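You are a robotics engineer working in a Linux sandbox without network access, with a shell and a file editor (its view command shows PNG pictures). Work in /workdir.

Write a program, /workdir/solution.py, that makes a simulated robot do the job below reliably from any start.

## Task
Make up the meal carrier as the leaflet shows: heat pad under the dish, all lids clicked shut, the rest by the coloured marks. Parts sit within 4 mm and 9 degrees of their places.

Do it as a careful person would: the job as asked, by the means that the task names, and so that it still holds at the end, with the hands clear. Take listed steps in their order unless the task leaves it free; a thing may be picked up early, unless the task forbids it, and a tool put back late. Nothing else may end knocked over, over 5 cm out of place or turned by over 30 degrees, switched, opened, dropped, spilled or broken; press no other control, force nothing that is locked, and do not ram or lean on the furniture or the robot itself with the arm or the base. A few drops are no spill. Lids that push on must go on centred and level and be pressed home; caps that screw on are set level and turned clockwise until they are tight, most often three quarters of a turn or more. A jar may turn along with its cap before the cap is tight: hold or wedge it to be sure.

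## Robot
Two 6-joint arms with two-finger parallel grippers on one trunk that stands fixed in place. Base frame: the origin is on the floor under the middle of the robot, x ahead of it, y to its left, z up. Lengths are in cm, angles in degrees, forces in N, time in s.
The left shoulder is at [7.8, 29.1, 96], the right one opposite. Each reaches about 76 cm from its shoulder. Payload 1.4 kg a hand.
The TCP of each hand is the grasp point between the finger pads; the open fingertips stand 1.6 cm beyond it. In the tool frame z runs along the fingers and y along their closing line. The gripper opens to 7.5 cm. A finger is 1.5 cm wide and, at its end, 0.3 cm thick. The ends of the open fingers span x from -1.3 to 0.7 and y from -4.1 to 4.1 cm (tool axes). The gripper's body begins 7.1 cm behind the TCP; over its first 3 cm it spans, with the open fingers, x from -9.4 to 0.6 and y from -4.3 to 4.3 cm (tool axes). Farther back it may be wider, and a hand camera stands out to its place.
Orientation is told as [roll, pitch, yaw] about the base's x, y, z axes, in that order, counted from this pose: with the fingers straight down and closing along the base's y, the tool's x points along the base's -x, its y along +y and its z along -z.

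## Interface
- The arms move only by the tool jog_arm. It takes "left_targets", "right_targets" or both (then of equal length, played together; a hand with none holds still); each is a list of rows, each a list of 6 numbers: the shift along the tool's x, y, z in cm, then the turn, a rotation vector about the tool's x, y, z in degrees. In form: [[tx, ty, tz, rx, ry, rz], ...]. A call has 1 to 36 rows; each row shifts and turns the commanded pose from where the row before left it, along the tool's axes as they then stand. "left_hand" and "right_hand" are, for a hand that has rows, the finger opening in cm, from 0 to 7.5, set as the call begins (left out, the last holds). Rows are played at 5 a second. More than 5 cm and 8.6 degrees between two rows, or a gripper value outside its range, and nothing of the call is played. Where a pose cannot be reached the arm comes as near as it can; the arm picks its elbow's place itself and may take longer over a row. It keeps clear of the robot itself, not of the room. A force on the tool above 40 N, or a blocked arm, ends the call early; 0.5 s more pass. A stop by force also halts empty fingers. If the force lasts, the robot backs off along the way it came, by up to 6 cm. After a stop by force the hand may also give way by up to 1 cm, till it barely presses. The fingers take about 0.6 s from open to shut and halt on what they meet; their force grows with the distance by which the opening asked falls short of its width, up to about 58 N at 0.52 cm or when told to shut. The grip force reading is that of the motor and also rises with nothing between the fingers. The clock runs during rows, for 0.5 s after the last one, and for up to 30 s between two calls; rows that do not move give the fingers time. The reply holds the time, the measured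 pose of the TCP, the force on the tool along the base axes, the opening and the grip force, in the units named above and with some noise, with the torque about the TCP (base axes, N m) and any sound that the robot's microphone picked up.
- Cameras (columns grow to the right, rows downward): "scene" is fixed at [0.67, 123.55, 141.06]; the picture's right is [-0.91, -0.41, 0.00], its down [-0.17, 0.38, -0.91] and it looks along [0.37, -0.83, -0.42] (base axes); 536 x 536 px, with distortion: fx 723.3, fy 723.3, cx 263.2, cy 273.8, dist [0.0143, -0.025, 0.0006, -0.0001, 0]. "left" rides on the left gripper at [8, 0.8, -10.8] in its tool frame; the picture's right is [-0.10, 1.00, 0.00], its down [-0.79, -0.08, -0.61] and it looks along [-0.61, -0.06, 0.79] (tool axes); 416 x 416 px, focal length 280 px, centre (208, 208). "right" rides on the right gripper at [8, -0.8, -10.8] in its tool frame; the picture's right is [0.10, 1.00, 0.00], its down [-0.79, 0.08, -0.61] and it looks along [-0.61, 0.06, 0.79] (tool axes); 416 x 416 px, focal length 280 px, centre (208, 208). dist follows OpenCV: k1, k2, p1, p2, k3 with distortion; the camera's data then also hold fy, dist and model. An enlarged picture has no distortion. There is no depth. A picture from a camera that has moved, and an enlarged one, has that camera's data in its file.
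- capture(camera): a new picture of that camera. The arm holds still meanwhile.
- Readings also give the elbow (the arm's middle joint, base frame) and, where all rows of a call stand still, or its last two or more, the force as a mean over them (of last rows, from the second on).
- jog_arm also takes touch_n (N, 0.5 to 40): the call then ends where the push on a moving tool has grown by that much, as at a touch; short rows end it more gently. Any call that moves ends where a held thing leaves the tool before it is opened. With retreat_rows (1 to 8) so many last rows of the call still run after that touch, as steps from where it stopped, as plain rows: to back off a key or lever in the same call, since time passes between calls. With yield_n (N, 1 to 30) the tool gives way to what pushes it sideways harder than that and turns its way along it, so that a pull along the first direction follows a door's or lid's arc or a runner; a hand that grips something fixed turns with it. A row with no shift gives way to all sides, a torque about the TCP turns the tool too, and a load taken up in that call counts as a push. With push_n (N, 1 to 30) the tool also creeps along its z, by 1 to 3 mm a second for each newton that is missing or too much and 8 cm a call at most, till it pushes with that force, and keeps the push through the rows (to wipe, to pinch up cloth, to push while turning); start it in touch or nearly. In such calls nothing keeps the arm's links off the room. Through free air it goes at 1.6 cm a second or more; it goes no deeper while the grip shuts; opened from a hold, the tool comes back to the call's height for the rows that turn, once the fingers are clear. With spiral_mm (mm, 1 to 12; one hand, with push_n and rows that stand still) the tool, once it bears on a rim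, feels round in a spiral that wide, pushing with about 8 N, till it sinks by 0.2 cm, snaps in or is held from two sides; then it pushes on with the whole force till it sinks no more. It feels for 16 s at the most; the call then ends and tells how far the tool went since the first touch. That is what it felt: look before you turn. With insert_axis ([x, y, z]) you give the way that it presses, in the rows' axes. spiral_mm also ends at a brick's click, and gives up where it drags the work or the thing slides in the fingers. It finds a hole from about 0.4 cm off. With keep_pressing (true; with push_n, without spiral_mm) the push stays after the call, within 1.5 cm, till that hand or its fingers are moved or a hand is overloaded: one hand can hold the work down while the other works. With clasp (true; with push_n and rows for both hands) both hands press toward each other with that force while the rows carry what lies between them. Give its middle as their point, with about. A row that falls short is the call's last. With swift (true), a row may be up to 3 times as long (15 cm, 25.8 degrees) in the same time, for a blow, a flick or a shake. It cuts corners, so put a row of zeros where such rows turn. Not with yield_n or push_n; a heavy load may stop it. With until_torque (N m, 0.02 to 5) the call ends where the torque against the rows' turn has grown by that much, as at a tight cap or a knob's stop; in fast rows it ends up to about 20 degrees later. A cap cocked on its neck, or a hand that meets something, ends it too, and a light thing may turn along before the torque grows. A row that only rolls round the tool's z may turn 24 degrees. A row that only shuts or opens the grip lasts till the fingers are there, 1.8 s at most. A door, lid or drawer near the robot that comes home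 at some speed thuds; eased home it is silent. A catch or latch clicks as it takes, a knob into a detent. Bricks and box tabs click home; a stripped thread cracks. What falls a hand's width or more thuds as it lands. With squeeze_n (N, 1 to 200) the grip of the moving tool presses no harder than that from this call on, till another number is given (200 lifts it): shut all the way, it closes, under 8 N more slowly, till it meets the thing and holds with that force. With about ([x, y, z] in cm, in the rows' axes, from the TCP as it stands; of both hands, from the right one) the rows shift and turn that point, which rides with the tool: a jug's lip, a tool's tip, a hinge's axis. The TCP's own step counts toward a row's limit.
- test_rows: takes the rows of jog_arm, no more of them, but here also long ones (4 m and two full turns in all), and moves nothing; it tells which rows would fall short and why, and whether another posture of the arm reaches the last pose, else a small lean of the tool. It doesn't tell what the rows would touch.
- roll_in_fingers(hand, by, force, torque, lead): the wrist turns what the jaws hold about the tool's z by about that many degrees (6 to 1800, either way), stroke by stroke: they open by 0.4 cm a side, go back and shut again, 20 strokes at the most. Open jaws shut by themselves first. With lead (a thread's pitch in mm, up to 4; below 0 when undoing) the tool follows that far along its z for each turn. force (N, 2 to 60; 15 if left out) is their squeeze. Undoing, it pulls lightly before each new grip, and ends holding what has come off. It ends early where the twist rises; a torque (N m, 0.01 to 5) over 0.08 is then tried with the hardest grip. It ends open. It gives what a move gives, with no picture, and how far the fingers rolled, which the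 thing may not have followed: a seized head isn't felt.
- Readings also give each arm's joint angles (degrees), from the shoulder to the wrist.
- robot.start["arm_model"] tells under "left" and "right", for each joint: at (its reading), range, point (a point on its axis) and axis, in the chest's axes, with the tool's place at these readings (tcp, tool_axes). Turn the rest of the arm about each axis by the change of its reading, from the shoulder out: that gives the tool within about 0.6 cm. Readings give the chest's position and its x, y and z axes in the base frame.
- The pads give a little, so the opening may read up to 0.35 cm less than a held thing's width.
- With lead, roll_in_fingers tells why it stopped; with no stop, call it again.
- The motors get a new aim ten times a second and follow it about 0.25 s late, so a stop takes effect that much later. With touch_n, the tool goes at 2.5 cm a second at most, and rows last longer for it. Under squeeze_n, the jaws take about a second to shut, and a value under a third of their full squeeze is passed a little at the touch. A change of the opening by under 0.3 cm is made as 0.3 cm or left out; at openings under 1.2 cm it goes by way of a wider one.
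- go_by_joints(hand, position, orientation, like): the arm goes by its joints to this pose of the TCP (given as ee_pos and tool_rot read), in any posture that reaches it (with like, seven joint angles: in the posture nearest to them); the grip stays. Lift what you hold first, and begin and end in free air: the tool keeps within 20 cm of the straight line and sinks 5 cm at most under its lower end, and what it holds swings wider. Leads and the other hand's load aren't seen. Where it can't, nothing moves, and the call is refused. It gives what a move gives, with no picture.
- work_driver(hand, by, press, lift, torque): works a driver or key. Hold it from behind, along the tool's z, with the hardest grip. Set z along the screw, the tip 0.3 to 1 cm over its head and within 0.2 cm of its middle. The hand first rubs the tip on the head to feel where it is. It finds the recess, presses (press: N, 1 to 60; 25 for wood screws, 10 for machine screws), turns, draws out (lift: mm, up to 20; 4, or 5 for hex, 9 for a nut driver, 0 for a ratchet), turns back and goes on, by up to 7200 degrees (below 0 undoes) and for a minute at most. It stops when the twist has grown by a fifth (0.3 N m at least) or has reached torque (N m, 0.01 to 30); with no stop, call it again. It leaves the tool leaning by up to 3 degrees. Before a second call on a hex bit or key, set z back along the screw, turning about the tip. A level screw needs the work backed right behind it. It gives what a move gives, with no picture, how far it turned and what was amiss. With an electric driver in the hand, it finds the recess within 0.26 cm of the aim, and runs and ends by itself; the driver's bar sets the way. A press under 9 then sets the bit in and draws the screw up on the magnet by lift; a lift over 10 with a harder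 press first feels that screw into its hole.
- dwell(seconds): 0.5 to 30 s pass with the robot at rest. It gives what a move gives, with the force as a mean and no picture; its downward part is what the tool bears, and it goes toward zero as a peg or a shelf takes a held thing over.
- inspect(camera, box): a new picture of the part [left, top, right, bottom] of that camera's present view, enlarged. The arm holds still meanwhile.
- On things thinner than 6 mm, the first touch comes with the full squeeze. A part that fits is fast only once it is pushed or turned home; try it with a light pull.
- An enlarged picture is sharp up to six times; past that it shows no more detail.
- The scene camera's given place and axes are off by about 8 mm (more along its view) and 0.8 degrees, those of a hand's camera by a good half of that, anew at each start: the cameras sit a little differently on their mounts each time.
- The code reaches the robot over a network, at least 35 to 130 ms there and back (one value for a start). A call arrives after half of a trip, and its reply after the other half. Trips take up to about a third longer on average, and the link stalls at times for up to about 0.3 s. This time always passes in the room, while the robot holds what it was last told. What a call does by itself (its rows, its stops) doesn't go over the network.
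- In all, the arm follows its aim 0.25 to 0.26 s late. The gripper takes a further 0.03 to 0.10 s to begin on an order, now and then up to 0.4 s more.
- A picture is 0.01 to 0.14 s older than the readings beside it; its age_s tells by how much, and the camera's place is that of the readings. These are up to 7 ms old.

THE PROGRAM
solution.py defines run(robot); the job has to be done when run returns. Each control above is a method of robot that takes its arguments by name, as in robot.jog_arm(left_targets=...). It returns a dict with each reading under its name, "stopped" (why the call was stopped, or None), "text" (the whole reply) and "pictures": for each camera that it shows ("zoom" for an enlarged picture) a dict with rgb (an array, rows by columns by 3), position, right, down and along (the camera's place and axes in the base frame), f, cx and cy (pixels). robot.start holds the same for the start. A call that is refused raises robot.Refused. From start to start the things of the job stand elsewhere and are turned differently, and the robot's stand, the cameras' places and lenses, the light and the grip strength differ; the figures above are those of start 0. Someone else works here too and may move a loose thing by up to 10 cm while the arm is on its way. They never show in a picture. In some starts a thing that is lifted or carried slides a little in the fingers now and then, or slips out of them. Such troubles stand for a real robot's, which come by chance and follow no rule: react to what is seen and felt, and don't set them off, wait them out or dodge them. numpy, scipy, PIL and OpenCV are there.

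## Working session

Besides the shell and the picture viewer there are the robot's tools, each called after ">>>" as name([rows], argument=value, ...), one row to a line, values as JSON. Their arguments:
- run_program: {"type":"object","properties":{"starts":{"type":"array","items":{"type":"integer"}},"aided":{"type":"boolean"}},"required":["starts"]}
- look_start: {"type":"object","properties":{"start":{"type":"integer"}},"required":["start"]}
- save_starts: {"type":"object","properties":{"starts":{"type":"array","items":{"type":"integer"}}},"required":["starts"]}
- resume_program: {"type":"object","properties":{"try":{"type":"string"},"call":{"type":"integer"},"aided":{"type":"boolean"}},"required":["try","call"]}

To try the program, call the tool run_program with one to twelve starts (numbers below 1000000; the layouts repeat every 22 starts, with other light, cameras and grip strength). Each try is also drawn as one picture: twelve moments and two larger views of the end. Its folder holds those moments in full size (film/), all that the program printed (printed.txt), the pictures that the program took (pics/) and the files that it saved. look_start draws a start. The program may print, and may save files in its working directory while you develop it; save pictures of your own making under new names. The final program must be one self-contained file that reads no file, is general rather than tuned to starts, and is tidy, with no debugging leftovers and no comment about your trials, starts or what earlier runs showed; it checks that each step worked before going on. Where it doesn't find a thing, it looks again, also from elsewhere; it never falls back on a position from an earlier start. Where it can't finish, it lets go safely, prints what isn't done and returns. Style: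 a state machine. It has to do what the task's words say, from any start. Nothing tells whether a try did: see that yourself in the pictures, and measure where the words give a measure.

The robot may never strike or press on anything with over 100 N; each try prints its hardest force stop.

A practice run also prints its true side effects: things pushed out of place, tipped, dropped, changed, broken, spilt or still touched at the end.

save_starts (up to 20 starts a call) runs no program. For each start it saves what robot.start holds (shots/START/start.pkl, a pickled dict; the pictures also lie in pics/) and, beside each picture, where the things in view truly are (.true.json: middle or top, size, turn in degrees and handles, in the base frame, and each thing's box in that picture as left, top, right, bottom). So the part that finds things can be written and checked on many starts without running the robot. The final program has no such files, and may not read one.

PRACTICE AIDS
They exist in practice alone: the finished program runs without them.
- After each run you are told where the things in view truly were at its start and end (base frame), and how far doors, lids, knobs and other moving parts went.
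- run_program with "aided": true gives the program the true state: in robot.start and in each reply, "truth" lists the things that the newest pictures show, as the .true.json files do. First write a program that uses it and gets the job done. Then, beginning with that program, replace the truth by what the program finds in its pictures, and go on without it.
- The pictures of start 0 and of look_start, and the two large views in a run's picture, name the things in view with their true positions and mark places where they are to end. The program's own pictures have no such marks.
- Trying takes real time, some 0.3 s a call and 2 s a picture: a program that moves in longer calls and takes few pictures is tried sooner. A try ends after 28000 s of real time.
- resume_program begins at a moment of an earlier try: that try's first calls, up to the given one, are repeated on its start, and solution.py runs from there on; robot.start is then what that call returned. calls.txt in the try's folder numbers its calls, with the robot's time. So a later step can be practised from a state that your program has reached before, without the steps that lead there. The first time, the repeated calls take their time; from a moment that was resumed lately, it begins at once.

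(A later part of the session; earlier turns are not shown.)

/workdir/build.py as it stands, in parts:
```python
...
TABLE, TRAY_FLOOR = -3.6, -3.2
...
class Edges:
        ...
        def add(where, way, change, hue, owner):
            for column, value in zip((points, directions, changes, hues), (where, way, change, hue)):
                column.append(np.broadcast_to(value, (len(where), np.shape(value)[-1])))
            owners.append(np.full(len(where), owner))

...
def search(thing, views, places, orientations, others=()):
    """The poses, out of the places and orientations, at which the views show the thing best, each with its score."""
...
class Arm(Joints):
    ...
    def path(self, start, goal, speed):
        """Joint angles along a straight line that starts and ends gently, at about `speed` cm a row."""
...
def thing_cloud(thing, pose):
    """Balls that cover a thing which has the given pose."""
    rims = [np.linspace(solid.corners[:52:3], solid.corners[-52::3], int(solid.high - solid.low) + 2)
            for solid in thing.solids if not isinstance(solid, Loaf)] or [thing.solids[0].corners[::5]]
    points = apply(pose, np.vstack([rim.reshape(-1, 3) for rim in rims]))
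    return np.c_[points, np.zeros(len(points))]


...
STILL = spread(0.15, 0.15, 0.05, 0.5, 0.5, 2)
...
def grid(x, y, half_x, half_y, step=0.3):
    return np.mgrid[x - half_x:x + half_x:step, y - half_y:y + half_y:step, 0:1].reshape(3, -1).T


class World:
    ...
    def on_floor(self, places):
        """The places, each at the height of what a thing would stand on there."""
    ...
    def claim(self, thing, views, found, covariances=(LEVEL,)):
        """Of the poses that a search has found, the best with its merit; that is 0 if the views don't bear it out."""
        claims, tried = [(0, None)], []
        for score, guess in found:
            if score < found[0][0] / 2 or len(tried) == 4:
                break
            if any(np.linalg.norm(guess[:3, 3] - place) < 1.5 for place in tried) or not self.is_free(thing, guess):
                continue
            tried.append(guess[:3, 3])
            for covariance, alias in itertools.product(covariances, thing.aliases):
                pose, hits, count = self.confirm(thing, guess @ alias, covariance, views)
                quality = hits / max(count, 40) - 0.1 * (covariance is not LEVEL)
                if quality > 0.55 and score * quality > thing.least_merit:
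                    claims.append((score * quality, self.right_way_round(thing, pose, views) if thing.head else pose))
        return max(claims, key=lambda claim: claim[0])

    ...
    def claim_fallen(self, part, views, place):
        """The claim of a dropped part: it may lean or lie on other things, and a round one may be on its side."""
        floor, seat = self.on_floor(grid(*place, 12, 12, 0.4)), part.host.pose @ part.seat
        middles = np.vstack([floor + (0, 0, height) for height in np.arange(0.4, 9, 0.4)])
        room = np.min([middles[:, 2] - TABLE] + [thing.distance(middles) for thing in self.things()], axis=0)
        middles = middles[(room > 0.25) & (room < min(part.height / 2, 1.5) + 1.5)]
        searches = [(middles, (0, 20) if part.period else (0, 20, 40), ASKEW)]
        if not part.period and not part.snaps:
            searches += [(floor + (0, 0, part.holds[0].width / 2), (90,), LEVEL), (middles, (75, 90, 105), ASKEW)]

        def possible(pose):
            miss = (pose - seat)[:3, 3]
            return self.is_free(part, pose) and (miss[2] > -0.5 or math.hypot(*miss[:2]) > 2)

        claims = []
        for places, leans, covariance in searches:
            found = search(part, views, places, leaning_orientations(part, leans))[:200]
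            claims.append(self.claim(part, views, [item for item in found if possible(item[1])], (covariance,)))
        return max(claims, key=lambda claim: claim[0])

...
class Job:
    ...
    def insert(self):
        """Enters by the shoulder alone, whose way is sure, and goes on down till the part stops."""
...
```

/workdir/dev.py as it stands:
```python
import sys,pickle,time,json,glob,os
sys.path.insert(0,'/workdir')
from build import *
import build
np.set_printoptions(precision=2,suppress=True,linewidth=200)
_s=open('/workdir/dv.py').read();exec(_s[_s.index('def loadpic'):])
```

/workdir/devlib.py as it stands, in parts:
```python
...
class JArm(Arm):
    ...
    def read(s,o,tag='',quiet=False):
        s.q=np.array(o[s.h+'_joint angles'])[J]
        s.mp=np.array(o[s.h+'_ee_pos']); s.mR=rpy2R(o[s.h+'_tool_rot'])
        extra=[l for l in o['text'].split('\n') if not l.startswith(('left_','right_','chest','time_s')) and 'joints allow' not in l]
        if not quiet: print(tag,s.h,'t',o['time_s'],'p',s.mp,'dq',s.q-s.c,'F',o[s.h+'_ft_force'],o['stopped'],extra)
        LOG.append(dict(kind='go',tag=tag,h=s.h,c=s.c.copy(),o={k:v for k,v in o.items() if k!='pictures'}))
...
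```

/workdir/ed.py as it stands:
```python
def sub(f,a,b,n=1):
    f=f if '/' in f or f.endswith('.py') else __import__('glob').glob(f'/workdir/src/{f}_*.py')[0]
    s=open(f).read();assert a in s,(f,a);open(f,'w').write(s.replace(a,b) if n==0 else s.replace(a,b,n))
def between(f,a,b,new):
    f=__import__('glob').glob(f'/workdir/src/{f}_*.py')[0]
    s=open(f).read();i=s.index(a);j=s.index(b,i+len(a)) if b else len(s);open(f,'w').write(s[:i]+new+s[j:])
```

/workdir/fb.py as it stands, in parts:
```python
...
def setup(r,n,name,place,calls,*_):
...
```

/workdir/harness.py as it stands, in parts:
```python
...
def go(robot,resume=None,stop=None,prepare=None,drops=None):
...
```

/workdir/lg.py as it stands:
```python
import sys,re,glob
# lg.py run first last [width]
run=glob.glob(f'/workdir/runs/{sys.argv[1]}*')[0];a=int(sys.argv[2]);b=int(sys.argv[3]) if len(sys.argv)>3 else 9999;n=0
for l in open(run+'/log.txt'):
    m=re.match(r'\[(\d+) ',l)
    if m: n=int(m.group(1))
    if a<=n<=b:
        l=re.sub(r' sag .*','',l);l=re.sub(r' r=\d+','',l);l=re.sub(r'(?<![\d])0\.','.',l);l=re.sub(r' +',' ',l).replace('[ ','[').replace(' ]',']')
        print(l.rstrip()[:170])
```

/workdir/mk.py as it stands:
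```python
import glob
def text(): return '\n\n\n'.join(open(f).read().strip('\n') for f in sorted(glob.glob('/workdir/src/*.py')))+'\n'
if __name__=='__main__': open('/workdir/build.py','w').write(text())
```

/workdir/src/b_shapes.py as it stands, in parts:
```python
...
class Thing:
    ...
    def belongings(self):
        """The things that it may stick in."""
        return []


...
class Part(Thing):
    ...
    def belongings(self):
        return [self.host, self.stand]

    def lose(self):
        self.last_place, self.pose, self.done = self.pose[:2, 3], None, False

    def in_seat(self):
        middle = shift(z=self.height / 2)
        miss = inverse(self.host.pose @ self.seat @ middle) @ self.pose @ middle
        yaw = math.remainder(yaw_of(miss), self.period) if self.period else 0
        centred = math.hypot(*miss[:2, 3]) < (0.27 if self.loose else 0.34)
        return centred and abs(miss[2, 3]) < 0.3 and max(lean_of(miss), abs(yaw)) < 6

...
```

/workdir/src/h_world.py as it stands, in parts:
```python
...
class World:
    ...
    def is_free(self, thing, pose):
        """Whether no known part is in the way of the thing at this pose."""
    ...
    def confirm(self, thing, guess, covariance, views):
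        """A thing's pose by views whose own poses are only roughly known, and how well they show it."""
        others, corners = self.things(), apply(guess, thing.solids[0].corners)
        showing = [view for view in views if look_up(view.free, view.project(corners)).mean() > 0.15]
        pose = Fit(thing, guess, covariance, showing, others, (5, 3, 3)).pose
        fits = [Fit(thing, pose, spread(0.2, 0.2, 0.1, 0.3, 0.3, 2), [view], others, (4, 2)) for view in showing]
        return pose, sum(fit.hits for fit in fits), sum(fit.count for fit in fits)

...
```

View /workdir/pics/m.png

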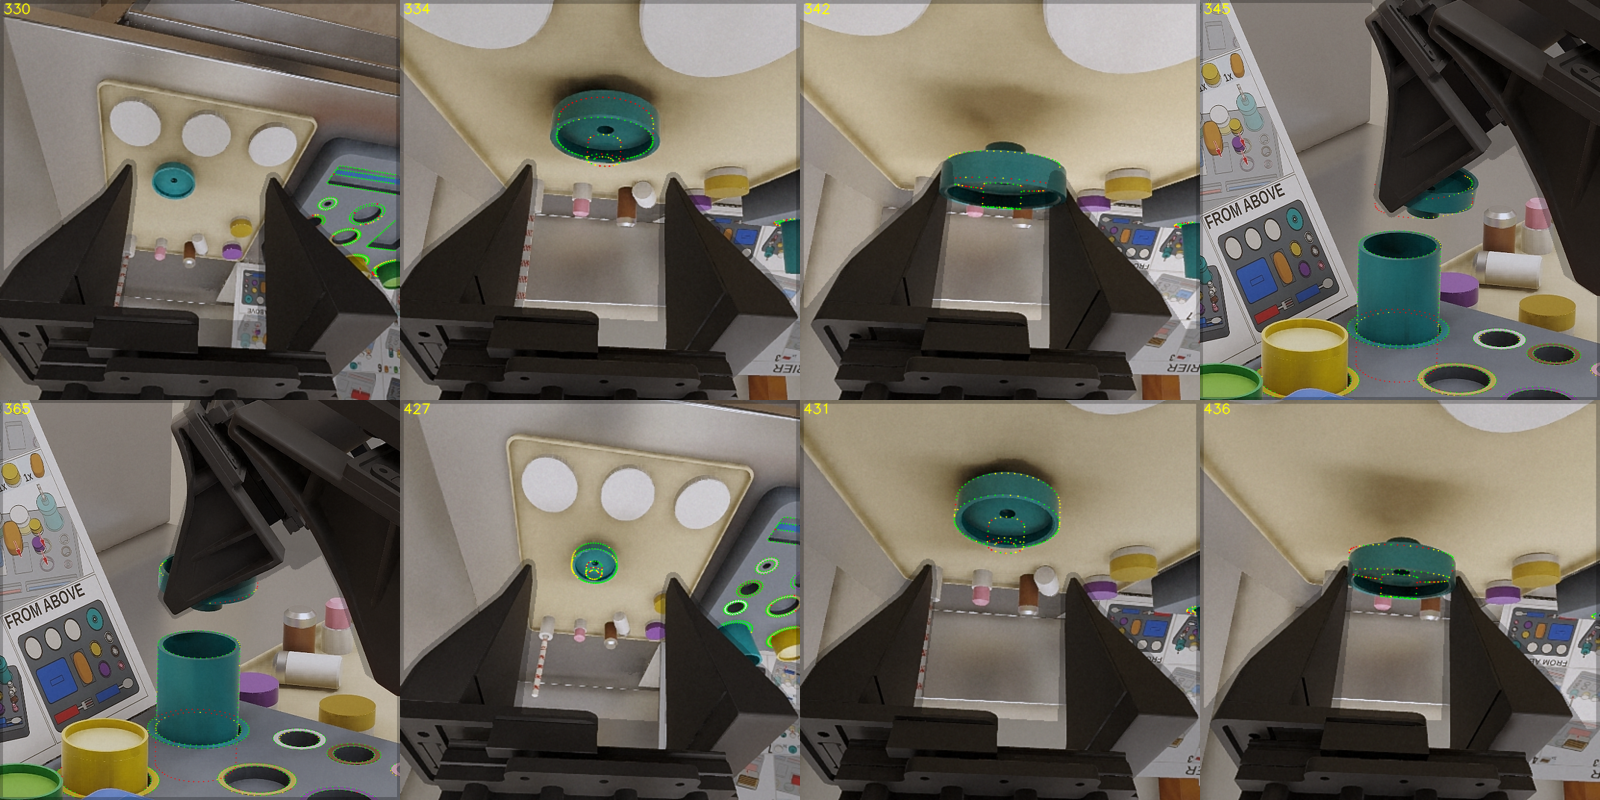

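```bash
cd /workdir && python3 lg.py 039_start68 0 | grep -E "peg" | cut -c1-150 | head -90; python3 lg.py 039_start65 0 | grep -E "cup lid" | cut -c1-150 | head -20
```

```text
== peg try 1 right cost 1.11 tilt 30 src lean 0 twist 0 lean 0 depth 1.6
[667 t=1370] approach peg
 fit@669 peg 25/29 d [.57 .18 -.01 -.01 . .28] at [13.91 -36.37 -3.05] lean .0
[669 t=1375] grasp peg
[678 t=1390] lift peg
 fit@682 peg 20/24 d [.07 .06 -.05 -.46 1.81 -.08] at [13.88 -36.28 .8] lean 1.8
[682 t=1396] carry peg
 FORCED DROP peg at [11.69 -34.32 3.26]
[685 t=1402] recover peg
[686 t=1404] back_out peg
[687 t=1405] let_go peg
[689 t=1409] lost peg
[689 t=1409] find peg
== peg try 2 right cost 2.57 tilt 30 src lean 1 twist 0 lean 0 depth 1.6
[695 t=1419] approach peg
 fit@697 peg 0/0 d [. . . . . .] at [10.81 -29.47 -4.39] lean 1.0
[697 t=1425] lost peg
[697 t=1425] find peg
== peg try 3 right cost 2.31 tilt 25 src lean 5 twist 0 lean 0 depth 1.6
[703 t=1435] approach peg
 fit@705 peg 0/0 d [. . . . . .] at [10.87 -29.7 -4.28] lean 5.1
[705 t=1441] lost peg
[705 t=1441] find peg
== peg try 4 right cost 2.26 tilt 25 src lean 3 twist 0 lean 0 depth 1.6
[711 t=1451] approach peg
 fit@713 peg 0/0 d [. . . . . .] at [10.77 -29.7 -4.28] lean 3.4
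[713 t=1457] lost peg
[713 t=1457] find peg
== peg try 5 right cost 2.47 tilt 25 src lean 6 twist 0 lean 0 depth 1.6
[719 t=1467] approach peg
 fit@721 peg 0/0 d [. . . . . .] at [10.95 -29.69 -4.45] lean 6.0
[721 t=1473] lost peg
[721 t=1473] find peg
== peg try 6 right cost 1.98 tilt 25 src lean 6 twist 0 lean 0 depth 1.6
[727 t=1483] approach peg
 fit@729 peg 0/0 d [. . . . . .] at [10.83 -29.67 -4.13] lean 5.5
[729 t=1489] lost peg
[729 t=1489] find peg
== peg try 7 right cost 2.79 tilt 30 src lean 5 twist 0 lean 0 depth 1.6
[735 t=1498] approach peg
 fit@737 peg 0/0 d [. . . . . .] at [11.06 -29.55 -4.64] lean 4.5
[737 t=1504] lost peg
[737 t=1504] find peg
== peg try 8 right cost 2.00 tilt 30 src lean 0 twist 0 lean 0 depth 1.6
[743 t=1514] approach peg
 fit@745 peg 0/0 d [. . . . . .] at [10.68 -29.58 -4.18] lean .4
[745 t=1520] lost peg
[745 t=1520] find peg
 SKIPPED the peg could not be put in
== cup lid try 1 right cost 1.81 tilt 40 src lean 0 twist 0 lean 0 depth .8
[333 t=636] approach cup lid
 fit@335 cup lid 143/163 d [-.08 .05 .1 -. -.13 -3.38] at [5.84 -32.99 -3.13] lean .1
[335 t=641] grasp cup lid
[339 t=648] lift cup lid
 fit@341 cup lid 103/124 d [-.12 -.04 .11 -.28 .44 -.08] at [5.69 -32.88 -.29] lean .2
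[341 t=650] carry cup lid
 FORCED DROP cup lid at [8.24 -14.83 7.76]
[344 t=659] recover cup lid
[345 t=660] back_out cup lid
[346 t=662] let_go cup lid
[348 t=666] lost cup lid
[348 t=666] find cup lid
 fallen cup lid at [8.54 -12.37] [350, 352, 354] merit .000 10s
 fallen cup lid at (6, -16) [356, 358, 360] merit .000 11s
 fallen cup lid at (6, 0) [363, 365, 367] merit .000 3s
 fallen cup lid at (-8, -16) [370, 372, 374] merit .000 1s
 fallen cup lid at (-8, 0) [377, 379, 381] merit .000 0s
 fallen cup lid at (6, -34) [384, 386, 388] merit .000 1s
 fallen cup lid at (-8, -34) [390, 392, 394] merit .000 0s
```

```bash
cd /workdir && S=400 C=4 python3 pm.py 039_start65 350 352 354 360 039_start68 691 693 695 697
```

```text
(no output)
```

View /workdir/pics/m.png

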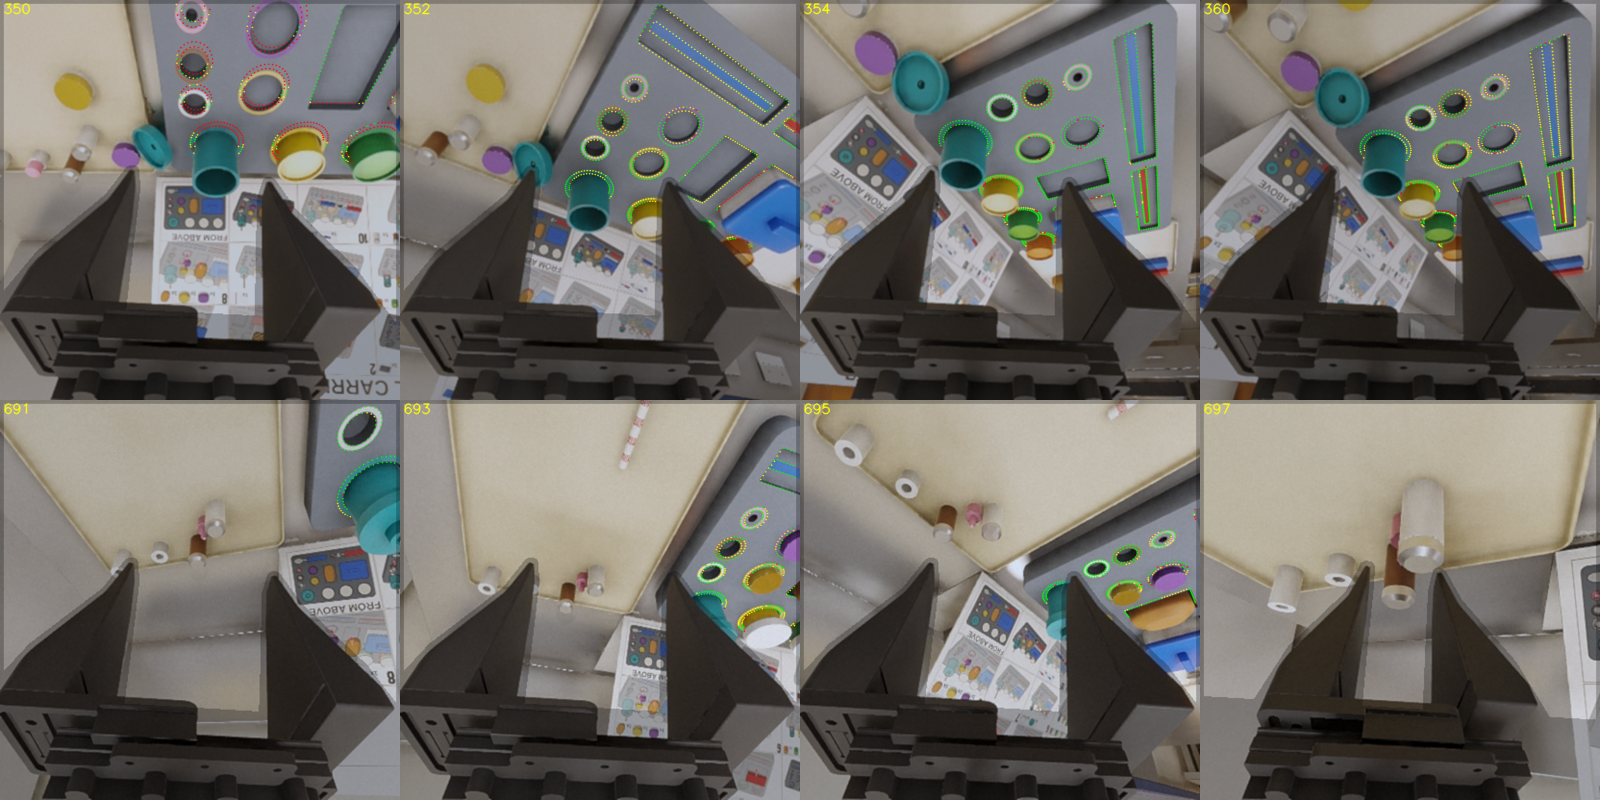

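```bash
cd /workdir && cat > e1.py <<'E'
from ed import *
sub('h','''                if quality > 0.55 and score * quality > thing.least_merit:
''','''                sunk = thing_cloud(thing, pose)[:, 2].min() < TABLE - 0.45
                if quality > 0.55 and score * quality > thing.least_merit and not sunk:
''')
E
python3 e1.py && python3 mk.py && awk 'length>120{print FILENAME": "FNR": "length}' build.py; python3 -m pyflakes build.py 2>&1 | head; cat > unused.py <<'E'
import ast,re,collections
s=open('build.py').read();t=ast.parse(s);names=set()
for n in ast.walk(t):
    if isinstance(n,(ast.FunctionDef,ast.ClassDef)): names.add(n.name)
    if isinstance(n,ast.Name) and isinstance(n.ctx,ast.Store): names.add(n.id)
    if isinstance(n,ast.Attribute) and isinstance(n.ctx,ast.Store): names.add(n.attr)
    if isinstance(n,ast.arg): names.add(n.arg)
    if isinstance(n,ast.alias): names.add((n.asname or n.name).split('.')[0])
use=collections.Counter()
for n in ast.walk(t):
    if isinstance(n,ast.Name) and isinstance(n.ctx,ast.Load): use[n.id]+=1
    if isinstance(n,ast.Attribute) and isinstance(n.ctx,ast.Load): use[n.attr]+=1
print([n for n in sorted(names) if not use[n]])
print([l for l in s.split('\n') if re.search(r'open\(|pickle|truth|\bstart \d|print\(',l)])
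E
python3 unused.py; python3 t_cut.py 2>&1 | tail -3; diff <(cat src_v5/*.py) <(cat src/*.py) | grep -c '^[<>]'
```

```text
python3.13: No module named pyflakes
['_']
['        print("Stopped: %s." % trouble)', '    print("Not done: %s." % ", ".join(left) if left else "The carrier is made up.")']
035_start50 | spoon 0.47 yaw -0 [0.35, 0.0] 1s | fork 0.44 yaw -0 [0.25, 0.0] 1s
035_start51 | spoon 0.43 yaw -0 [0.34, 0.0] 1s | fork 0.43 yaw -0 [0.21, 0.05] 1s
035_start52 | spoon 0.50 yaw -0 [0.35, 0.0] 1s | fork 0.47 yaw -0 [0.24, 0.01] 1s
220
```

```bash
cd /workdir && cat > solution.py <<'E'
import sys;sys.path.insert(0,'/workdir')
import harness,numpy as np
def run(robot):
    rng=np.random.default_rng(int(robot.start['pictures']['scene']['rgb'].sum())%100000)
    once=[]
    def stop(job,name):
        straw=next(p for p in job.world.parts if p.name=='straw')
        if name=='choose' and straw.done:
            if once or straw.pose is None or not straw.in_seat(): return True
            once.append(1);print('   FORGET');straw.lose()
    harness.go(robot,drops={'straw':rng.uniform(0.05,1)},stop=stop)
E
```

```text
(no output)
```

>>> run_program(starts=[69,70,71,72,80,81])

```text
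start 69: the program ran to its end; ended at 1717 s after 703 calls; force stops 0; side effects: none; picture: runs/040_start69/film.png
truly, at the start (base frame, cm): meal carrier middle [51.8, 5.4, 77.8], turned -91.0 degrees; heat pad middle [63.8, 33.1, 77.2], turned -91.0 degrees; dinner dish middle [43.1, 33.5, 78.7], turned -91.0 degrees; finger roll middle [62.3, 45.5, 78.4], turned -91.0 degrees; easy grip fork middle [46.8, 48.2, 77.4], turned -1.0 degrees; easy grip spoon middle [46.7, 43.0, 77.4], turned -1.0 degrees; soup pot middle [48.9, -27.6, 78.9], turned -91.0 degrees; pea pot middle [48.8, -35.9, 78.9], turned -91.0 degrees; custard pot middle [49.0, -19.3, 78.9], turned -91.0 degrees; feeding cup middle [57.1, -36.0, 80.4], turned -91.0 degrees; drinking straw middle [64.5, -36.8, 83.1], turned -91.0 degrees; butter portion middle [56.5, -18.7, 77.3], turned -91.0 degrees; jam portion middle [63.3, -18.8, 77.3], turned -91.0 degrees; little salt pot middle [60.4, -23.0, 78.6], turned -91.0 degrees; little pepper pot middle [64.6, -26.0, 78.6], turned -91.0 degrees; diet peg middle [64.6, -31.3, 78.3], turned -91.0 degrees
truly, at the end (base frame, cm): meal carrier middle [51.8, 5.4, 77.8], turned -91.0 degrees; dinner dish middle [51.0, 15.6, 80.5], turned -91.0 degrees; finger roll middle [62.3, 45.5, 78.4], turned -91.0 degrees; easy grip fork middle [46.8, 48.2, 77.4], turned -1.0 degrees; easy grip spoon middle [46.7, 43.0, 77.4], turned -1.0 degrees; soup pot middle [60.8, 18.6, 79.9], turned -25.0 degrees; pea pot middle [60.7, 10.5, 79.9], turned -46.0 degrees; custard pot middle [60.6, 2.2, 79.9], turned -57.0 degrees; feeding cup middle [60.5, -7.1, 81.0], turned -61.0 degrees; drinking straw middle [60.6, -7.2, 84.3], turned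 -84.0 degrees; butter portion middle [56.7, -18.7, 77.3], turned -91.0 degrees; jam portion middle [63.5, -18.8, 77.3], turned -91.0 degrees; little salt pot middle [60.5, -23.0, 78.6], turned -91.0 degrees; little pepper pot middle [64.7, -26.0, 78.6], turned -91.0 degrees; diet peg middle [64.7, -31.5, 78.3], turned -94.0 degrees; dish lid middle [51.0, 15.6, 83.6], turned 89.0 degrees
END 703 1716.5 2872 tries 11121221161500000000 not done 8 ['SKIPPED the straw was not found']

start 70: the program ran to its end; ended at 1475 s after 588 calls; force stops 0; side effects: none; picture: runs/040_start70/film.png
truly, at the start (base frame, cm): meal carrier middle [48.2, 16.0, 77.8], turned -91.0 degrees; heat pad middle [60.3, 43.7, 77.2], turned -91.0 degrees; dinner dish middle [39.6, 44.1, 78.7], turned -91.0 degrees; finger roll middle [58.7, 56.1, 78.4], turned -91.0 degrees; easy grip fork middle [43.2, 58.8, 77.4], turned -1.0 degrees; easy grip spoon middle [43.2, 53.6, 77.4], turned -1.0 degrees; soup pot middle [45.4, -17.0, 78.9], turned -91.0 degrees; pea pot middle [45.3, -25.3, 78.9], turned -91.0 degrees; custard pot middle [45.5, -8.7, 78.9], turned -91.0 degrees; feeding cup middle [53.6, -25.4, 80.4], turned -91.0 degrees; drinking straw middle [61.0, -26.2, 83.1], turned -91.0 degrees; butter portion middle [53.0, -8.1, 77.3], turned -91.0 degrees; jam portion middle [59.8, -8.2, 77.3], turned -91.0 degrees; little salt pot middle [56.9, -12.3, 78.6], turned -91.0 degrees; little pepper pot middle [61.0, -15.4, 78.6], turned -91.0 degrees; diet peg middle [61.1, -20.7, 78.3], turned -91.0 degrees
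truly, at the end (base frame, cm): meal carrier middle [48.2, 16.0, 77.8], turned -91.0 degrees; dinner dish middle [47.5, 26.2, 80.5], turned -91.0 degrees; finger roll middle [58.7, 56.1, 78.4], turned -91.0 degrees; easy grip fork middle [43.2, 58.8, 77.4], turned -1.0 degrees; easy grip spoon middle [43.2, 53.6, 77.4], turned -1.0 degrees; soup pot middle [57.4, 29.4, 79.9], turned -39.0 degrees; pea pot middle [57.3, 21.2, 79.9], turned 8.0 degrees; custard pot middle [57.1, 12.9, 79.9], turned -74.0 degrees; feeding cup middle [56.9, 3.4, 81.0], turned -60.0 degrees; drinking straw middle [57.0, 3.4, 84.3], turned -169.0 degrees; butter portion middle [53.0, -8.1, 77.3], turned -91.0 degrees; jam portion middle [59.8, -8.2, 77.3], turned -91.0 degrees; little salt pot middle [56.9, -12.3, 78.6], turned -91.0 degrees; little pepper pot middle [61.0, -15.4, 78.6], turned -91.0 degrees; diet peg middle [61.1, -20.7, 78.3], turned -91.0 degrees; dish lid middle [47.5, 26.2, 83.6], turned 89.0 degrees
END 588 1474.8 2542 tries 11111311111500000000 not done 8 ['SKIPPED the straw was not found']

start 71: the program ran to its end; ended at 1731 s after 727 calls; force stops 0; side effects: none; picture: runs/040_start71/film.png
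truly, at the start (base frame, cm): meal carrier middle [48.2, 8.9, 77.8], turned -91.0 degrees; heat pad middle [60.3, 36.6, 77.2], turned -91.0 degrees; dinner dish middle [39.6, 37.0, 78.7], turned -91.0 degrees; finger roll middle [58.7, 49.0, 78.4], turned -91.0 degrees; easy grip fork middle [43.3, 51.7, 77.4], turned -1.0 degrees; easy grip spoon middle [43.2, 46.5, 77.4], turned -1.0 degrees; soup pot middle [45.4, -24.1, 78.9], turned -91.0 degrees; pea pot middle [45.3, -32.4, 78.9], turned -91.0 degrees; custard pot middle [45.5, -15.8, 78.9], turned -91.0 degrees; feeding cup middle [53.6, -32.5, 80.4], turned -91.0 degrees; drinking straw middle [61.0, -33.3, 83.1], turned -91.0 degrees; butter portion middle [53.0, -15.2, 77.3], turned -91.0 degrees; jam portion middle [59.8, -15.3, 77.3], turned -91.0 degrees; little salt pot middle [56.9, -19.4, 78.6], turned -91.0 degrees; little pepper pot middle [61.0, -22.5, 78.6], turned -91.0 degrees; diet peg middle [61.1, -27.8, 78.3], turned -91.0 degrees
truly, at the end (base frame, cm): meal carrier middle [48.2, 8.9, 77.8], turned -91.0 degrees; dinner dish middle [47.5, 19.1, 80.5], turned -91.0 degrees; finger roll middle [58.7, 49.0, 78.4], turned -91.0 degrees; easy grip fork middle [43.3, 51.7, 77.4], turned -1.0 degrees; easy grip spoon middle [43.2, 46.5, 77.4], turned -1.0 degrees; soup pot middle [57.4, 22.4, 79.9], turned -61.0 degrees; pea pot middle [57.2, 14.2, 79.9], turned -31.0 degrees; custard pot middle [57.1, 5.8, 79.9], turned -33.0 degrees; feeding cup middle [57.0, -3.6, 81.0], turned -63.0 degrees; drinking straw middle [57.1, -3.6, 84.3], turned 132.0 degrees; butter portion middle [54.6, -15.4, 77.3], turned -89.0 degrees; little salt pot middle [58.5, -19.6, 78.6], turned -90.0 degrees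; little pepper pot middle [62.7, -22.5, 78.6], turned -90.0 degrees; diet peg middle [62.9, -27.6, 78.3], turned -88.0 degrees; dish lid middle [47.5, 19.1, 83.6], turned 89.0 degrees; snap lid middle [57.4, 22.4, 82.2], turned -44.0 degrees
END 727 1731.0 2976 tries 11112311111800000000 not done 8 ['SKIPPED the straw was not found']

start 72: the program ran to its end; ended at 1437 s after 619 calls; force stops 0; side effects: none; picture: runs/040_start72/film.png
truly, at the start (base frame, cm): meal carrier middle [51.8, 5.4, 77.8], turned -91.0 degrees; heat pad middle [63.8, 33.1, 77.2], turned -91.0 degrees; dinner dish middle [43.1, 33.5, 78.7], turned -91.0 degrees; finger roll middle [62.2, 45.5, 78.4], turned -91.0 degrees; easy grip fork middle [46.8, 48.2, 77.4], turned -1.0 degrees; easy grip spoon middle [46.7, 43.0, 77.4], turned -1.0 degrees; soup pot middle [48.9, -27.6, 78.9], turned -91.0 degrees; pea pot middle [48.8, -35.9, 78.9], turned -91.0 degrees; custard pot middle [49.0, -19.3, 78.9], turned -91.0 degrees; feeding cup middle [57.1, -36.0, 80.4], turned -91.0 degrees; drinking straw middle [64.5, -36.8, 83.1], turned -91.0 degrees; butter portion middle [56.5, -18.7, 77.3], turned -91.0 degrees; jam portion middle [63.3, -18.8, 77.3], turned -91.0 degrees; little salt pot middle [60.4, -22.9, 78.6], turned -91.0 degrees; little pepper pot middle [64.6, -26.0, 78.6], turned -91.0 degrees; diet peg middle [64.6, -31.3, 78.3], turned -91.0 degrees
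truly, at the end (base frame, cm): meal carrier middle [51.8, 5.4, 77.8], turned -91.0 degrees; dinner dish middle [51.1, 15.6, 80.5], turned -91.0 degrees; finger roll middle [62.3, 45.5, 78.4], turned -91.0 degrees; easy grip fork middle [46.8, 48.2, 77.4], turned -1.0 degrees; easy grip spoon middle [46.7, 43.0, 77.4], turned -1.0 degrees; soup pot middle [60.7, 18.8, 79.9], turned -34.0 degrees; pea pot middle [60.8, 10.5, 79.9], turned -35.0 degrees; custard pot middle [60.5, 2.5, 79.9], turned -51.0 degrees; feeding cup middle [60.4, -7.2, 81.0], turned -72.0 degrees; drinking straw middle [60.3, -7.2, 84.3], turned -32.0 degrees; butter portion middle [56.7, -18.7, 77.3], turned -90.0 degrees; jam portion middle [63.5, -18.7, 77.3], turned -90.0 degrees; little salt pot middle [60.6, -22.9, 78.6], turned -90.0 degrees; little pepper pot middle [64.8, -25.9, 78.6], turned -90.0 degrees; diet peg middle [64.9, -31.2, 78.3], turned -90.0 degrees; dish lid middle [51.1, 15.6, 83.6], turned 89.0 degrees
END 619 1436.4 2673 tries 11111231121400000000 not done 8 ['SKIPPED the straw was not found']

start 80: the program ran to its end; ended at 1426 s after 624 calls; force stops 0; side effects: none; picture: runs/040_start80/film.png
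truly, at the start (base frame, cm): meal carrier middle [51.8, 5.4, 77.8], turned -91.0 degrees; heat pad middle [63.8, 33.1, 77.2], turned -91.0 degrees; dinner dish middle [43.1, 33.5, 78.7], turned -91.0 degrees; finger roll middle [62.3, 45.5, 78.4], turned -91.0 degrees; easy grip fork middle [46.8, 48.2, 77.4], turned -1.0 degrees; easy grip spoon middle [46.7, 43.0, 77.4], turned -1.0 degrees; soup pot middle [48.9, -27.6, 78.9], turned -91.0 degrees; pea pot middle [48.8, -35.9, 78.9], turned -91.0 degrees; custard pot middle [49.0, -19.3, 78.9], turned -91.0 degrees; feeding cup middle [57.1, -36.0, 80.4], turned -91.0 degrees; drinking straw middle [64.5, -36.8, 83.1], turned -91.0 degrees; butter portion middle [56.5, -18.7, 77.3], turned -91.0 degrees; jam portion middle [63.3, -18.8, 77.3], turned -91.0 degrees; little salt pot middle [60.4, -23.0, 78.6], turned -91.0 degrees; little pepper pot middle [64.6, -26.0, 78.6], turned -91.0 degrees; diet peg middle [64.6, -31.3, 78.3], turned -91.0 degrees
truly, at the end (base frame, cm): meal carrier middle [51.8, 5.4, 77.8], turned -91.0 degrees; dinner dish middle [51.1, 15.7, 80.5], turned -91.0 degrees; finger roll middle [62.3, 45.5, 78.4], turned -91.0 degrees; easy grip fork middle [46.8, 48.2, 77.4], turned -1.0 degrees; easy grip spoon middle [46.7, 43.0, 77.4], turned -1.0 degrees; soup pot middle [60.9, 18.7, 79.9], turned -40.0 degrees; pea pot middle [60.8, 10.5, 79.9], turned -32.0 degrees; custard pot middle [60.5, 2.3, 79.9], turned -83.0 degrees; feeding cup middle [60.3, -7.2, 81.0], turned -64.0 degrees; drinking straw middle [60.4, -7.1, 84.2], turned 163.0 degrees; butter portion middle [56.6, -18.7, 77.3], turned -91.0 degrees; jam portion middle [63.4, -18.8, 77.3], turned -91.0 degrees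; little salt pot middle [60.5, -22.9, 78.6], turned -91.0 degrees; little pepper pot middle [64.7, -26.0, 78.6], turned -91.0 degrees; diet peg middle [64.7, -31.3, 78.3], turned -91.0 degrees; dish lid middle [51.1, 15.7, 83.6], turned 89.0 degrees
END 624 1425.8 2524 tries 11111221121300000000 not done 8 ['SKIPPED the straw was not found']

start 81: the program ran to its end; ended at 1121 s after 467 calls; force stops 0; side effects: none; picture: runs/040_start81/film.png
truly, at the start (base frame, cm): meal carrier middle [48.2, 8.9, 77.8], turned -91.0 degrees; heat pad middle [60.3, 36.6, 77.2], turned -91.0 degrees; dinner dish middle [39.6, 37.0, 78.7], turned -91.0 degrees; finger roll middle [58.7, 49.0, 78.4], turned -91.0 degrees; easy grip fork middle [43.3, 51.7, 77.4], turned -1.0 degrees; easy grip spoon middle [43.2, 46.5, 77.4], turned -1.0 degrees; soup pot middle [45.4, -24.1, 78.9], turned -91.0 degrees; pea pot middle [45.3, -32.4, 78.9], turned -91.0 degrees; custard pot middle [45.5, -15.8, 78.9], turned -91.0 degrees; feeding cup middle [53.6, -32.5, 80.4], turned -91.0 degrees; drinking straw middle [61.0, -33.3, 83.1], turned -91.0 degrees; butter portion middle [53.0, -15.2, 77.3], turned -91.0 degrees; jam portion middle [59.8, -15.3, 77.3], turned -91.0 degrees; little salt pot middle [56.9, -19.4, 78.6], turned -91.0 degrees; little pepper pot middle [61.0, -22.5, 78.6], turned -91.0 degrees; diet peg middle [61.1, -27.8, 78.3], turned -91.0 degrees
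truly, at the end (base frame, cm): meal carrier middle [48.3, 8.9, 77.8], turned -91.0 degrees; dinner dish middle [47.6, 19.0, 80.5], turned -91.0 degrees; finger roll middle [58.7, 49.0, 78.4], turned -91.0 degrees; easy grip fork middle [43.3, 51.7, 77.4], turned -1.0 degrees; easy grip spoon middle [43.2, 46.5, 77.4], turned -1.0 degrees; soup pot middle [57.4, 22.2, 79.9], turned -61.0 degrees; pea pot middle [57.2, 14.1, 79.9], turned -29.0 degrees; custard pot middle [57.1, 6.0, 79.9], turned -61.0 degrees; feeding cup middle [56.9, -3.7, 81.0], turned -54.0 degrees; butter portion middle [53.0, -15.2, 77.3], turned -91.0 degrees; jam portion middle [59.8, -15.3, 77.3], turned -91.0 degrees; little salt pot middle [56.9, -19.4, 78.6], turned -91.0 degrees; little pepper pot middle [61.0, -22.5, 78.6], turned -91.0 degrees; diet peg middle [61.1, -27.8, 78.3], turned -91.0 degrees; dish lid middle [47.6, 19.0, 83.6], turned 89.0 degrees; snap lid middle [57.4, 22.2, 82.2], turned -41.0 degrees
END 467 1121.0 1898 tries 11111211111100000000 not done 8 ['SKIPPED the straw was not found']
```

```bash
cd /workdir && for s in 69 70 71 72 80 81; do echo "=== $s"; grep -E "FORCED DROP straw|fallen straw.*lean|== straw|SKIPPED the straw|FORGET|INTERRUPTED stop|put_back|check straw|back_out straw" runs/040_start$s/log.txt | sed 's/ sag .*//' | cut -c1-150; done
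```

```text
=== 69
   INTERRUPTED stopped in row 7 (right hand): the held thing left the tool; the commanded pose is now the measured one
== straw try 1 right cost 0.52 tilt 45 src lean 0 twist 0 lean 0 depth 9.1
   FORCED DROP straw at [ 12.42 -34.76   6.26]
[499 t=1010 r=1277] back_out straw
   fallen straw at [ 10.69 -25.08] [504, 506, 508] merit 0.037 [ 16.92 -33.06  -2.15] lean 98 axis [ 0.93  0.34 -0.15] 79s
== straw try 2 right cost 3.27 tilt 135 src lean 98 twist 0 lean 0 depth 0.0
   fallen straw at [ 10.7  -35.54] [522, 524, 526] merit 0.045 [ 16.82 -33.03  -2.05] lean 81 axis [-0.93 -0.35  0.15] 62s
== straw try 3 right cost 13.94 tilt 50 src lean 81 twist 0 lean 0 depth 0.0
[548 t=1163 r=1649] back_out straw
[552 t=1169 r=1658] back_out straw
[556 t=1174 r=1673] back_out straw
[560 t=1179 r=1683] back_out straw
[564 t=1185 r=1692] back_out straw
[565 t=1188 r=1695] put_back straw
   fallen straw at [ 23.79 -30.23] [575, 577, 579] merit 0.046 [ 17.89 -32.45  -2.43] lean 99 axis [ 0.93  0.34 -0.16] 75s
== straw try 4 right cost 6.58 tilt 135 src lean 99 twist 0 lean 0 depth 0.0
== straw try 5 right cost 1.80 tilt 80 src lean 90 twist 0 lean 0 depth 9.1
[630 t=1351 r=2001] check straw
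   FORGET
   SKIPPED the straw was not found
=== 70
== straw try 1 right cost 0.68 tilt 45 src lean 0 twist 0 lean 0 depth 9.1
   FORCED DROP straw at [ 13.12 -41.     4.95]
[405 t=786 r=1006] back_out straw
   fallen straw at [ 12.16 -34.75] [410, 412, 414] merit 0.058 [  3.42 -31.56  -2.86] lean 90 axis [-0.82  0.57 -0.  ] 12s
== straw try 2 right cost 2.37 tilt 90 src lean 90 twist 0 lean 0 depth 0.0
   INTERRUPTED stopped in row 8 (right hand): the held thing left the tool; the commanded pose is now the measured one
[432 t=864 r=1096] back_out straw
   fallen straw at [ 10.03 -35.03] [437, 439, 441] merit 0.047 [  3.7  -31.29  -2.8 ] lean 90 axis [-0.85  0.52 -0.  ] 14s
== straw try 3 right cost 2.25 tilt 90 src lean 90 twist 0 lean 0 depth 0.0
   INTERRUPTED stopped in row 1 (right hand): the held thing left the tool; the commanded pose is now the measured one
[455 t=934 r=1178] back_out straw
   fallen straw at [  9.94 -34.88] [460, 462, 464] merit 0.050 [  3.81 -31.1   -2.78] lean 90 axis [-0.85  0.52 -0.  ] 29s
== straw try 4 right cost 2.23 tilt 90 src lean 90 twist 0 lean 0 depth 0.0
== straw try 5 right cost 1.69 tilt 80 src lean 90 twist 0 lean 0 depth 9.1
[517 t=1093 r=1392] check straw
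   FORGET
   SKIPPED the straw was not found
=== 71
   INTERRUPTED stopped in row 8 (left hand): the held thing left the tool; the commanded pose is now the measured one
== straw try 1 right cost 0.48 tilt 40 src lean 0 twist 0 lean 0 depth 9.1
   FORCED DROP straw at [ 12.64 -41.09   3.61]
[468 t=858 r=1167] back_out straw
   fallen straw at [ 12.35 -35.6 ] [473, 475, 477] merit 0.046 [ 16.18 -40.51  -1.88] lean 80 axis [-0.96  0.23  0.17] 18s
== straw try 2 right cost 13.47 tilt 60 src lean 80 twist 0 lean 0 depth 0.0
   fallen straw at [ 23.38 -42.56] [499, 501, 503] merit 0.066 [ 18.07 -39.99  -1.75] lean 80 axis [-0.92  0.35  0.17] 35s
== straw try 3 right cost 3.71 tilt 55 src lean 80 twist 0 lean 0 depth 0.0
== straw try 4 right cost 2.47 tilt 55 src lean 79 twist 0 lean 0 depth 0.0
   fallen straw at [ 25.73 -42.64] [527, 529, 531] merit 0.052 [ 18.41 -40.08  -2.08] lean 81 axis [-0.93  0.32  0.16] 50s
== straw try 5 right cost 4.28 tilt 55 src lean 81 twist 0 lean 0 depth 0.0
   INTERRUPTED stopped in row 1 (right hand): the held thing left the tool; the commanded pose is now the measured one
[551 t=1121 r=1731] back_out straw
   fallen straw at [ 25.05 -42.22] [556, 558, 560] merit 0.059 [ 20.11 -40.44  -2.35] lean 98 axis [ 0.89 -0.43 -0.14] 59s
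== straw try 6 right cost 3.09 tilt 135 src lean 98 twist 0 lean 0 depth 0.0
== straw try 7 right cost 1.73 tilt 80 src lean 90 twist 0 lean 0 depth 9.1
   INTERRUPTED stopped in row 8 (right hand): the held thing left the tool; the commanded pose is now the measured one
[614 t=1265 r=1976] back_out straw
   fallen straw at [-12.74 -34.49] [619, 621, 623] merit 0.059 [ -5.25 -25.75  -2.79] lean 90 axis [ 0.74  0.68 -0.  ] 20s
== straw try 8 right cost 2.60 tilt 80 src lean 90 twist 0 lean 0 depth 9.1
[654 t=1353 r=2094] check straw
   FORGET
   SKIPPED the straw was not found
=== 72
== straw try 1 right cost 0.57 tilt 45 src lean 0 twist 0 lean 0 depth 9.1
   FORCED DROP straw at [ 13.8  -42.15   4.75]
[472 t=876 r=1134] back_out straw
== straw try 2 right cost 0.57 tilt 45 src lean 4 twist 0 lean 0 depth 9.1
== straw try 3 right cost 0.57 tilt 45 src lean 1 twist 0 lean 0 depth 9.1
[535 t=995 r=1266] check straw
   FORGET
   fallen straw at [  8.56 -12.57] [539, 541, 543] merit 0.011 [16.66 -3.35 -3.2 ] lean 90 axis [-0.98  0.2  -0.  ] 162s
== straw try 4 right cost 349.15 tilt 45 src lean 90 twist 0 lean 0 depth 0.0
   SKIPPED the straw was not found
=== 80
== straw try 1 right cost 0.52 tilt 45 src lean 0 twist 0 lean 0 depth 9.1
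   FORCED DROP straw at [ 13.14 -41.     5.04]
[486 t=882 r=1171] back_out straw
   fallen straw at [ 12.06 -34.74] [491, 493, 495] merit 0.012 [  7.76 -36.16  -2.85] lean 90 axis [ 0.01  1.   -0.  ] 20s
== straw try 2 right cost 2.69 tilt 90 src lean 90 twist 0 lean 0 depth 0.0
   fallen straw at [  7.51 -43.73] [508, 510, 512] merit 0.020 [  8.29 -34.74  -2.8 ] lean 88 axis [-0.03 -1.    0.03] 20s
== straw try 3 right cost 2.22 tilt 80 src lean 88 twist 0 lean 0 depth 9.1
[551 t=1052 r=1411] check straw
   FORGET
   SKIPPED the straw was not found
=== 81
== straw try 1 right cost 0.42 tilt 40 src lean 0 twist 0 lean 0 depth 9.1
   FORCED DROP straw at [  9.5  -16.62   8.98]
[393 t=735 r=972] back_out straw
   SKIPPED the straw was not found
```

```bash
cd /workdir && cat > e1.py <<'E'
from ed import *
sub('b','return [self.host, self.stand]','return [self.host, self.stand] + self.host.belongings()')
E
python3 e1.py && python3 mk.py && cat > fs3.py <<'E'
from fb import *
from multiprocessing import Pool
def allcases(pattern):
    out=[]
    for run in sorted(glob.glob(f'runs/{pattern}*')):
        first=None;forgot=False
        for l in open(run+'/log.txt'):
            forgot|='FORGET' in l
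            m=re.match(r'\[(\d+) t=\d+ r=\d+\] find (.*)',l)
            if m: first=(int(m.group(1)),m.group(2))
            m=re.match(r'   fallen .* at [\[(](.*?)[\])] \[(.*?)\] merit (\S+)',l)
            if m and first: out.append((run[5:],first[0],first[1],0,[int(x) for x in m.group(2).split(',')],forgot))
    return out
def one(c):
    try: W,p,views=setup(*c)
    except Exception as e: return None
    seat=p.host.pose@p.seat
    pose,h,n=W.confirm(p,seat,STILL,views)
    return c[2],c[5],round(h/max(n,40),2),n,c[0],c[4][0],W.is_free(p,seat)
if __name__=='__main__':
    R=[r for r in Pool(2).map(one,allcases('03[89]')+allcases('040')) if r]
    for k in sorted({r[:2] for r in R}):
        rs=sorted((r for r in R if r[:2]==k),key=lambda r:-r[2]);print(k,len(rs),[r[2:] for r in rs[:3]])
    print([(r[2],r[3],r[4][-2:]) for r in R if r[1]])
E
python3 fs3.py
```

```text
('butter', False) 11 [(0.65, 79, '038_start59', 541, True), (0.6, 65, '038_start59', 578, True), (0.58, 59, '038_start59', 553, True)]
('cup lid', False) 37 [(0.72, 37, '039_start63', 534, True), (0.51, 82, '039_start63', 425, True), (0.47, 45, '039_start63', 520, True)]
('dish lid', False) 3 [(0.37, 579, '038_start54', 264, True), (0.22, 389, '039_start66', 139, True), (0.11, 579, '038_start53', 134, True)]
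('peg', False) 37 [(0.4, 27, '038_start60', 662, True), (0.36, 72, '038_start54', 902, True), (0.35, 69, '038_start54', 842, True)]
('pepper', False) 16 [(0.32, 190, '038_start55', 690, True), (0.28, 189, '039_start63', 985, True), (0.25, 187, '039_start68', 770, True)]
('roll', False) 1 [(0.08, 195, '038_start55', 584, True)]
('salt', False) 11 [(0.44, 191, '038_start56', 709, True), (0.38, 193, '039_start61', 829, True), (0.37, 162, '039_start61', 874, True)]
('snap lid', False) 4 [(0.97, 362, '038_start57', 322, True), (0.95, 362, '039_start68', 362, True), (0.6, 151, '038_start55', 316, True)]
('straw', False) 129 [(0.61, 93, '039_start62', 495, True), (0.6, 93, '039_start68', 509, True), (0.55, 93, '039_start64', 568, True)]
('straw', True) 56 [(0.86, 203, '040_start69', 647, True), (0.84, 188, '040_start80', 568, True), (0.83, 198, '040_start71', 671, True)]
[(0.76, 286, '69'), (0.76, 287, '69'), (0.86, 203, '69'), (0.78, 142, '69'), (0.57, 70, '69'), (0.0, 0, '69'), (0.66, 91, '69'), (0.3, 16, '69'), (0.77, 99, '69'), (0.0, 0, '69'), (0.0, 0, '69'), (0.74, 287, '70'), (0.81, 232, '70'), (0.8, 193, '70'), (0.81, 88, '70'), (0.74, 192, '70'), (0.0, 0, '70'), (0.57, 77, '70'), (0.0, 0, '70'), (0.0, 0, '70'), (0.0, 0, '70'), (0.0, 0, '70'), (0.71, 292, '71'), (0.79, 285, '71'), (0.83, 198, '71'), (0.73, 266, '71'), (0.78, 99, '71'), (0.0, 0, '71'), (0.72, 93, '71'), (0.0, 0, '71'), (0.76, 99, '71'), (0.0, 0, '71'), (0.0, 0, '71'), (0.77, 287, '72'), (0.76, 182, '72'), (0.7, 193, '72'), (0.81, 287, '72'), (0.0, 0, '72'), (0.45, 28, '72'), (0.71, 117, '72'), (0.62, 32, '72'), (0.77, 90, '72'), (0.0, 0, '72'), (0.65, 54, '72'), (0.0, 0, '72'), (0.78, 292, '80'), (0.74, 287, '80'), (0.84, 188, '80'), (0.78, 195, '80'), (0.0, 0, '80'), (0.4, 19, '80'), (0.71, 94, '80'), (0.0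, 0, '80'), (0.77, 56, '80'), (0.0, 0, '80'), (0.0, 0, '80')]
```

```bash
cd /workdir && cat > e1.py <<'E'
from ed import *
sub('h','''        floor, seat = self.on_floor(grid(*place, 12, 12, 0.4)), part.host.pose @ part.seat
''','''        floor, seat = self.on_floor(grid(*place, 12, 12, 0.4)), part.host.pose @ part.seat
        seated, hits, count = self.confirm(part, seat, STILL, views)
        if hits > max(100, 0.66 * count):
            return 1, seated
''')
sub('h','''"""The claim of a dropped part: it may lean or lie on other things, and a round one may be on its side."""''',
 '''"""The claim of a dropped part: it may be in its seat, lean or lie on other things, or be on its side."""''')
E
python3 e1.py && python3 mk.py && cat > fs4.py <<'E'
from fs3 import *
C=[c for c in allcases('040') if c[5]];seen=set()
for c in C:
    if c[0] in seen: continue
    seen.add(c[0]);W,p,views=setup(*c);m,pose=W.claim_fallen(p,views,p.last_place);p.pose=pose;print(c[0],m,pose[:3,3],p.in_seat())
E
python3 fs4.py; awk 'length>120{print FILENAME": "FNR": "length}' build.py; python3 unused.py; cp build.py solution.py; cp build.py final_041.py; rm -rf src_v7; cp -r src src_v7
```

```text
040_start69 1 [  8.95 -12.47  -2.08] True
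040_start70 1 [  8.88 -12.49  -2.1 ] True
040_start71 1 [  8.97 -12.43  -2.1 ] True
040_start72 1 [  8.81 -12.47  -2.09] True
040_start80 1 [  8.72 -12.45  -2.09] True
['_']
['        print("Stopped: %s." % trouble)', '    print("Not done: %s." % ", ".join(left) if left else "The carrier is made up.")']
```

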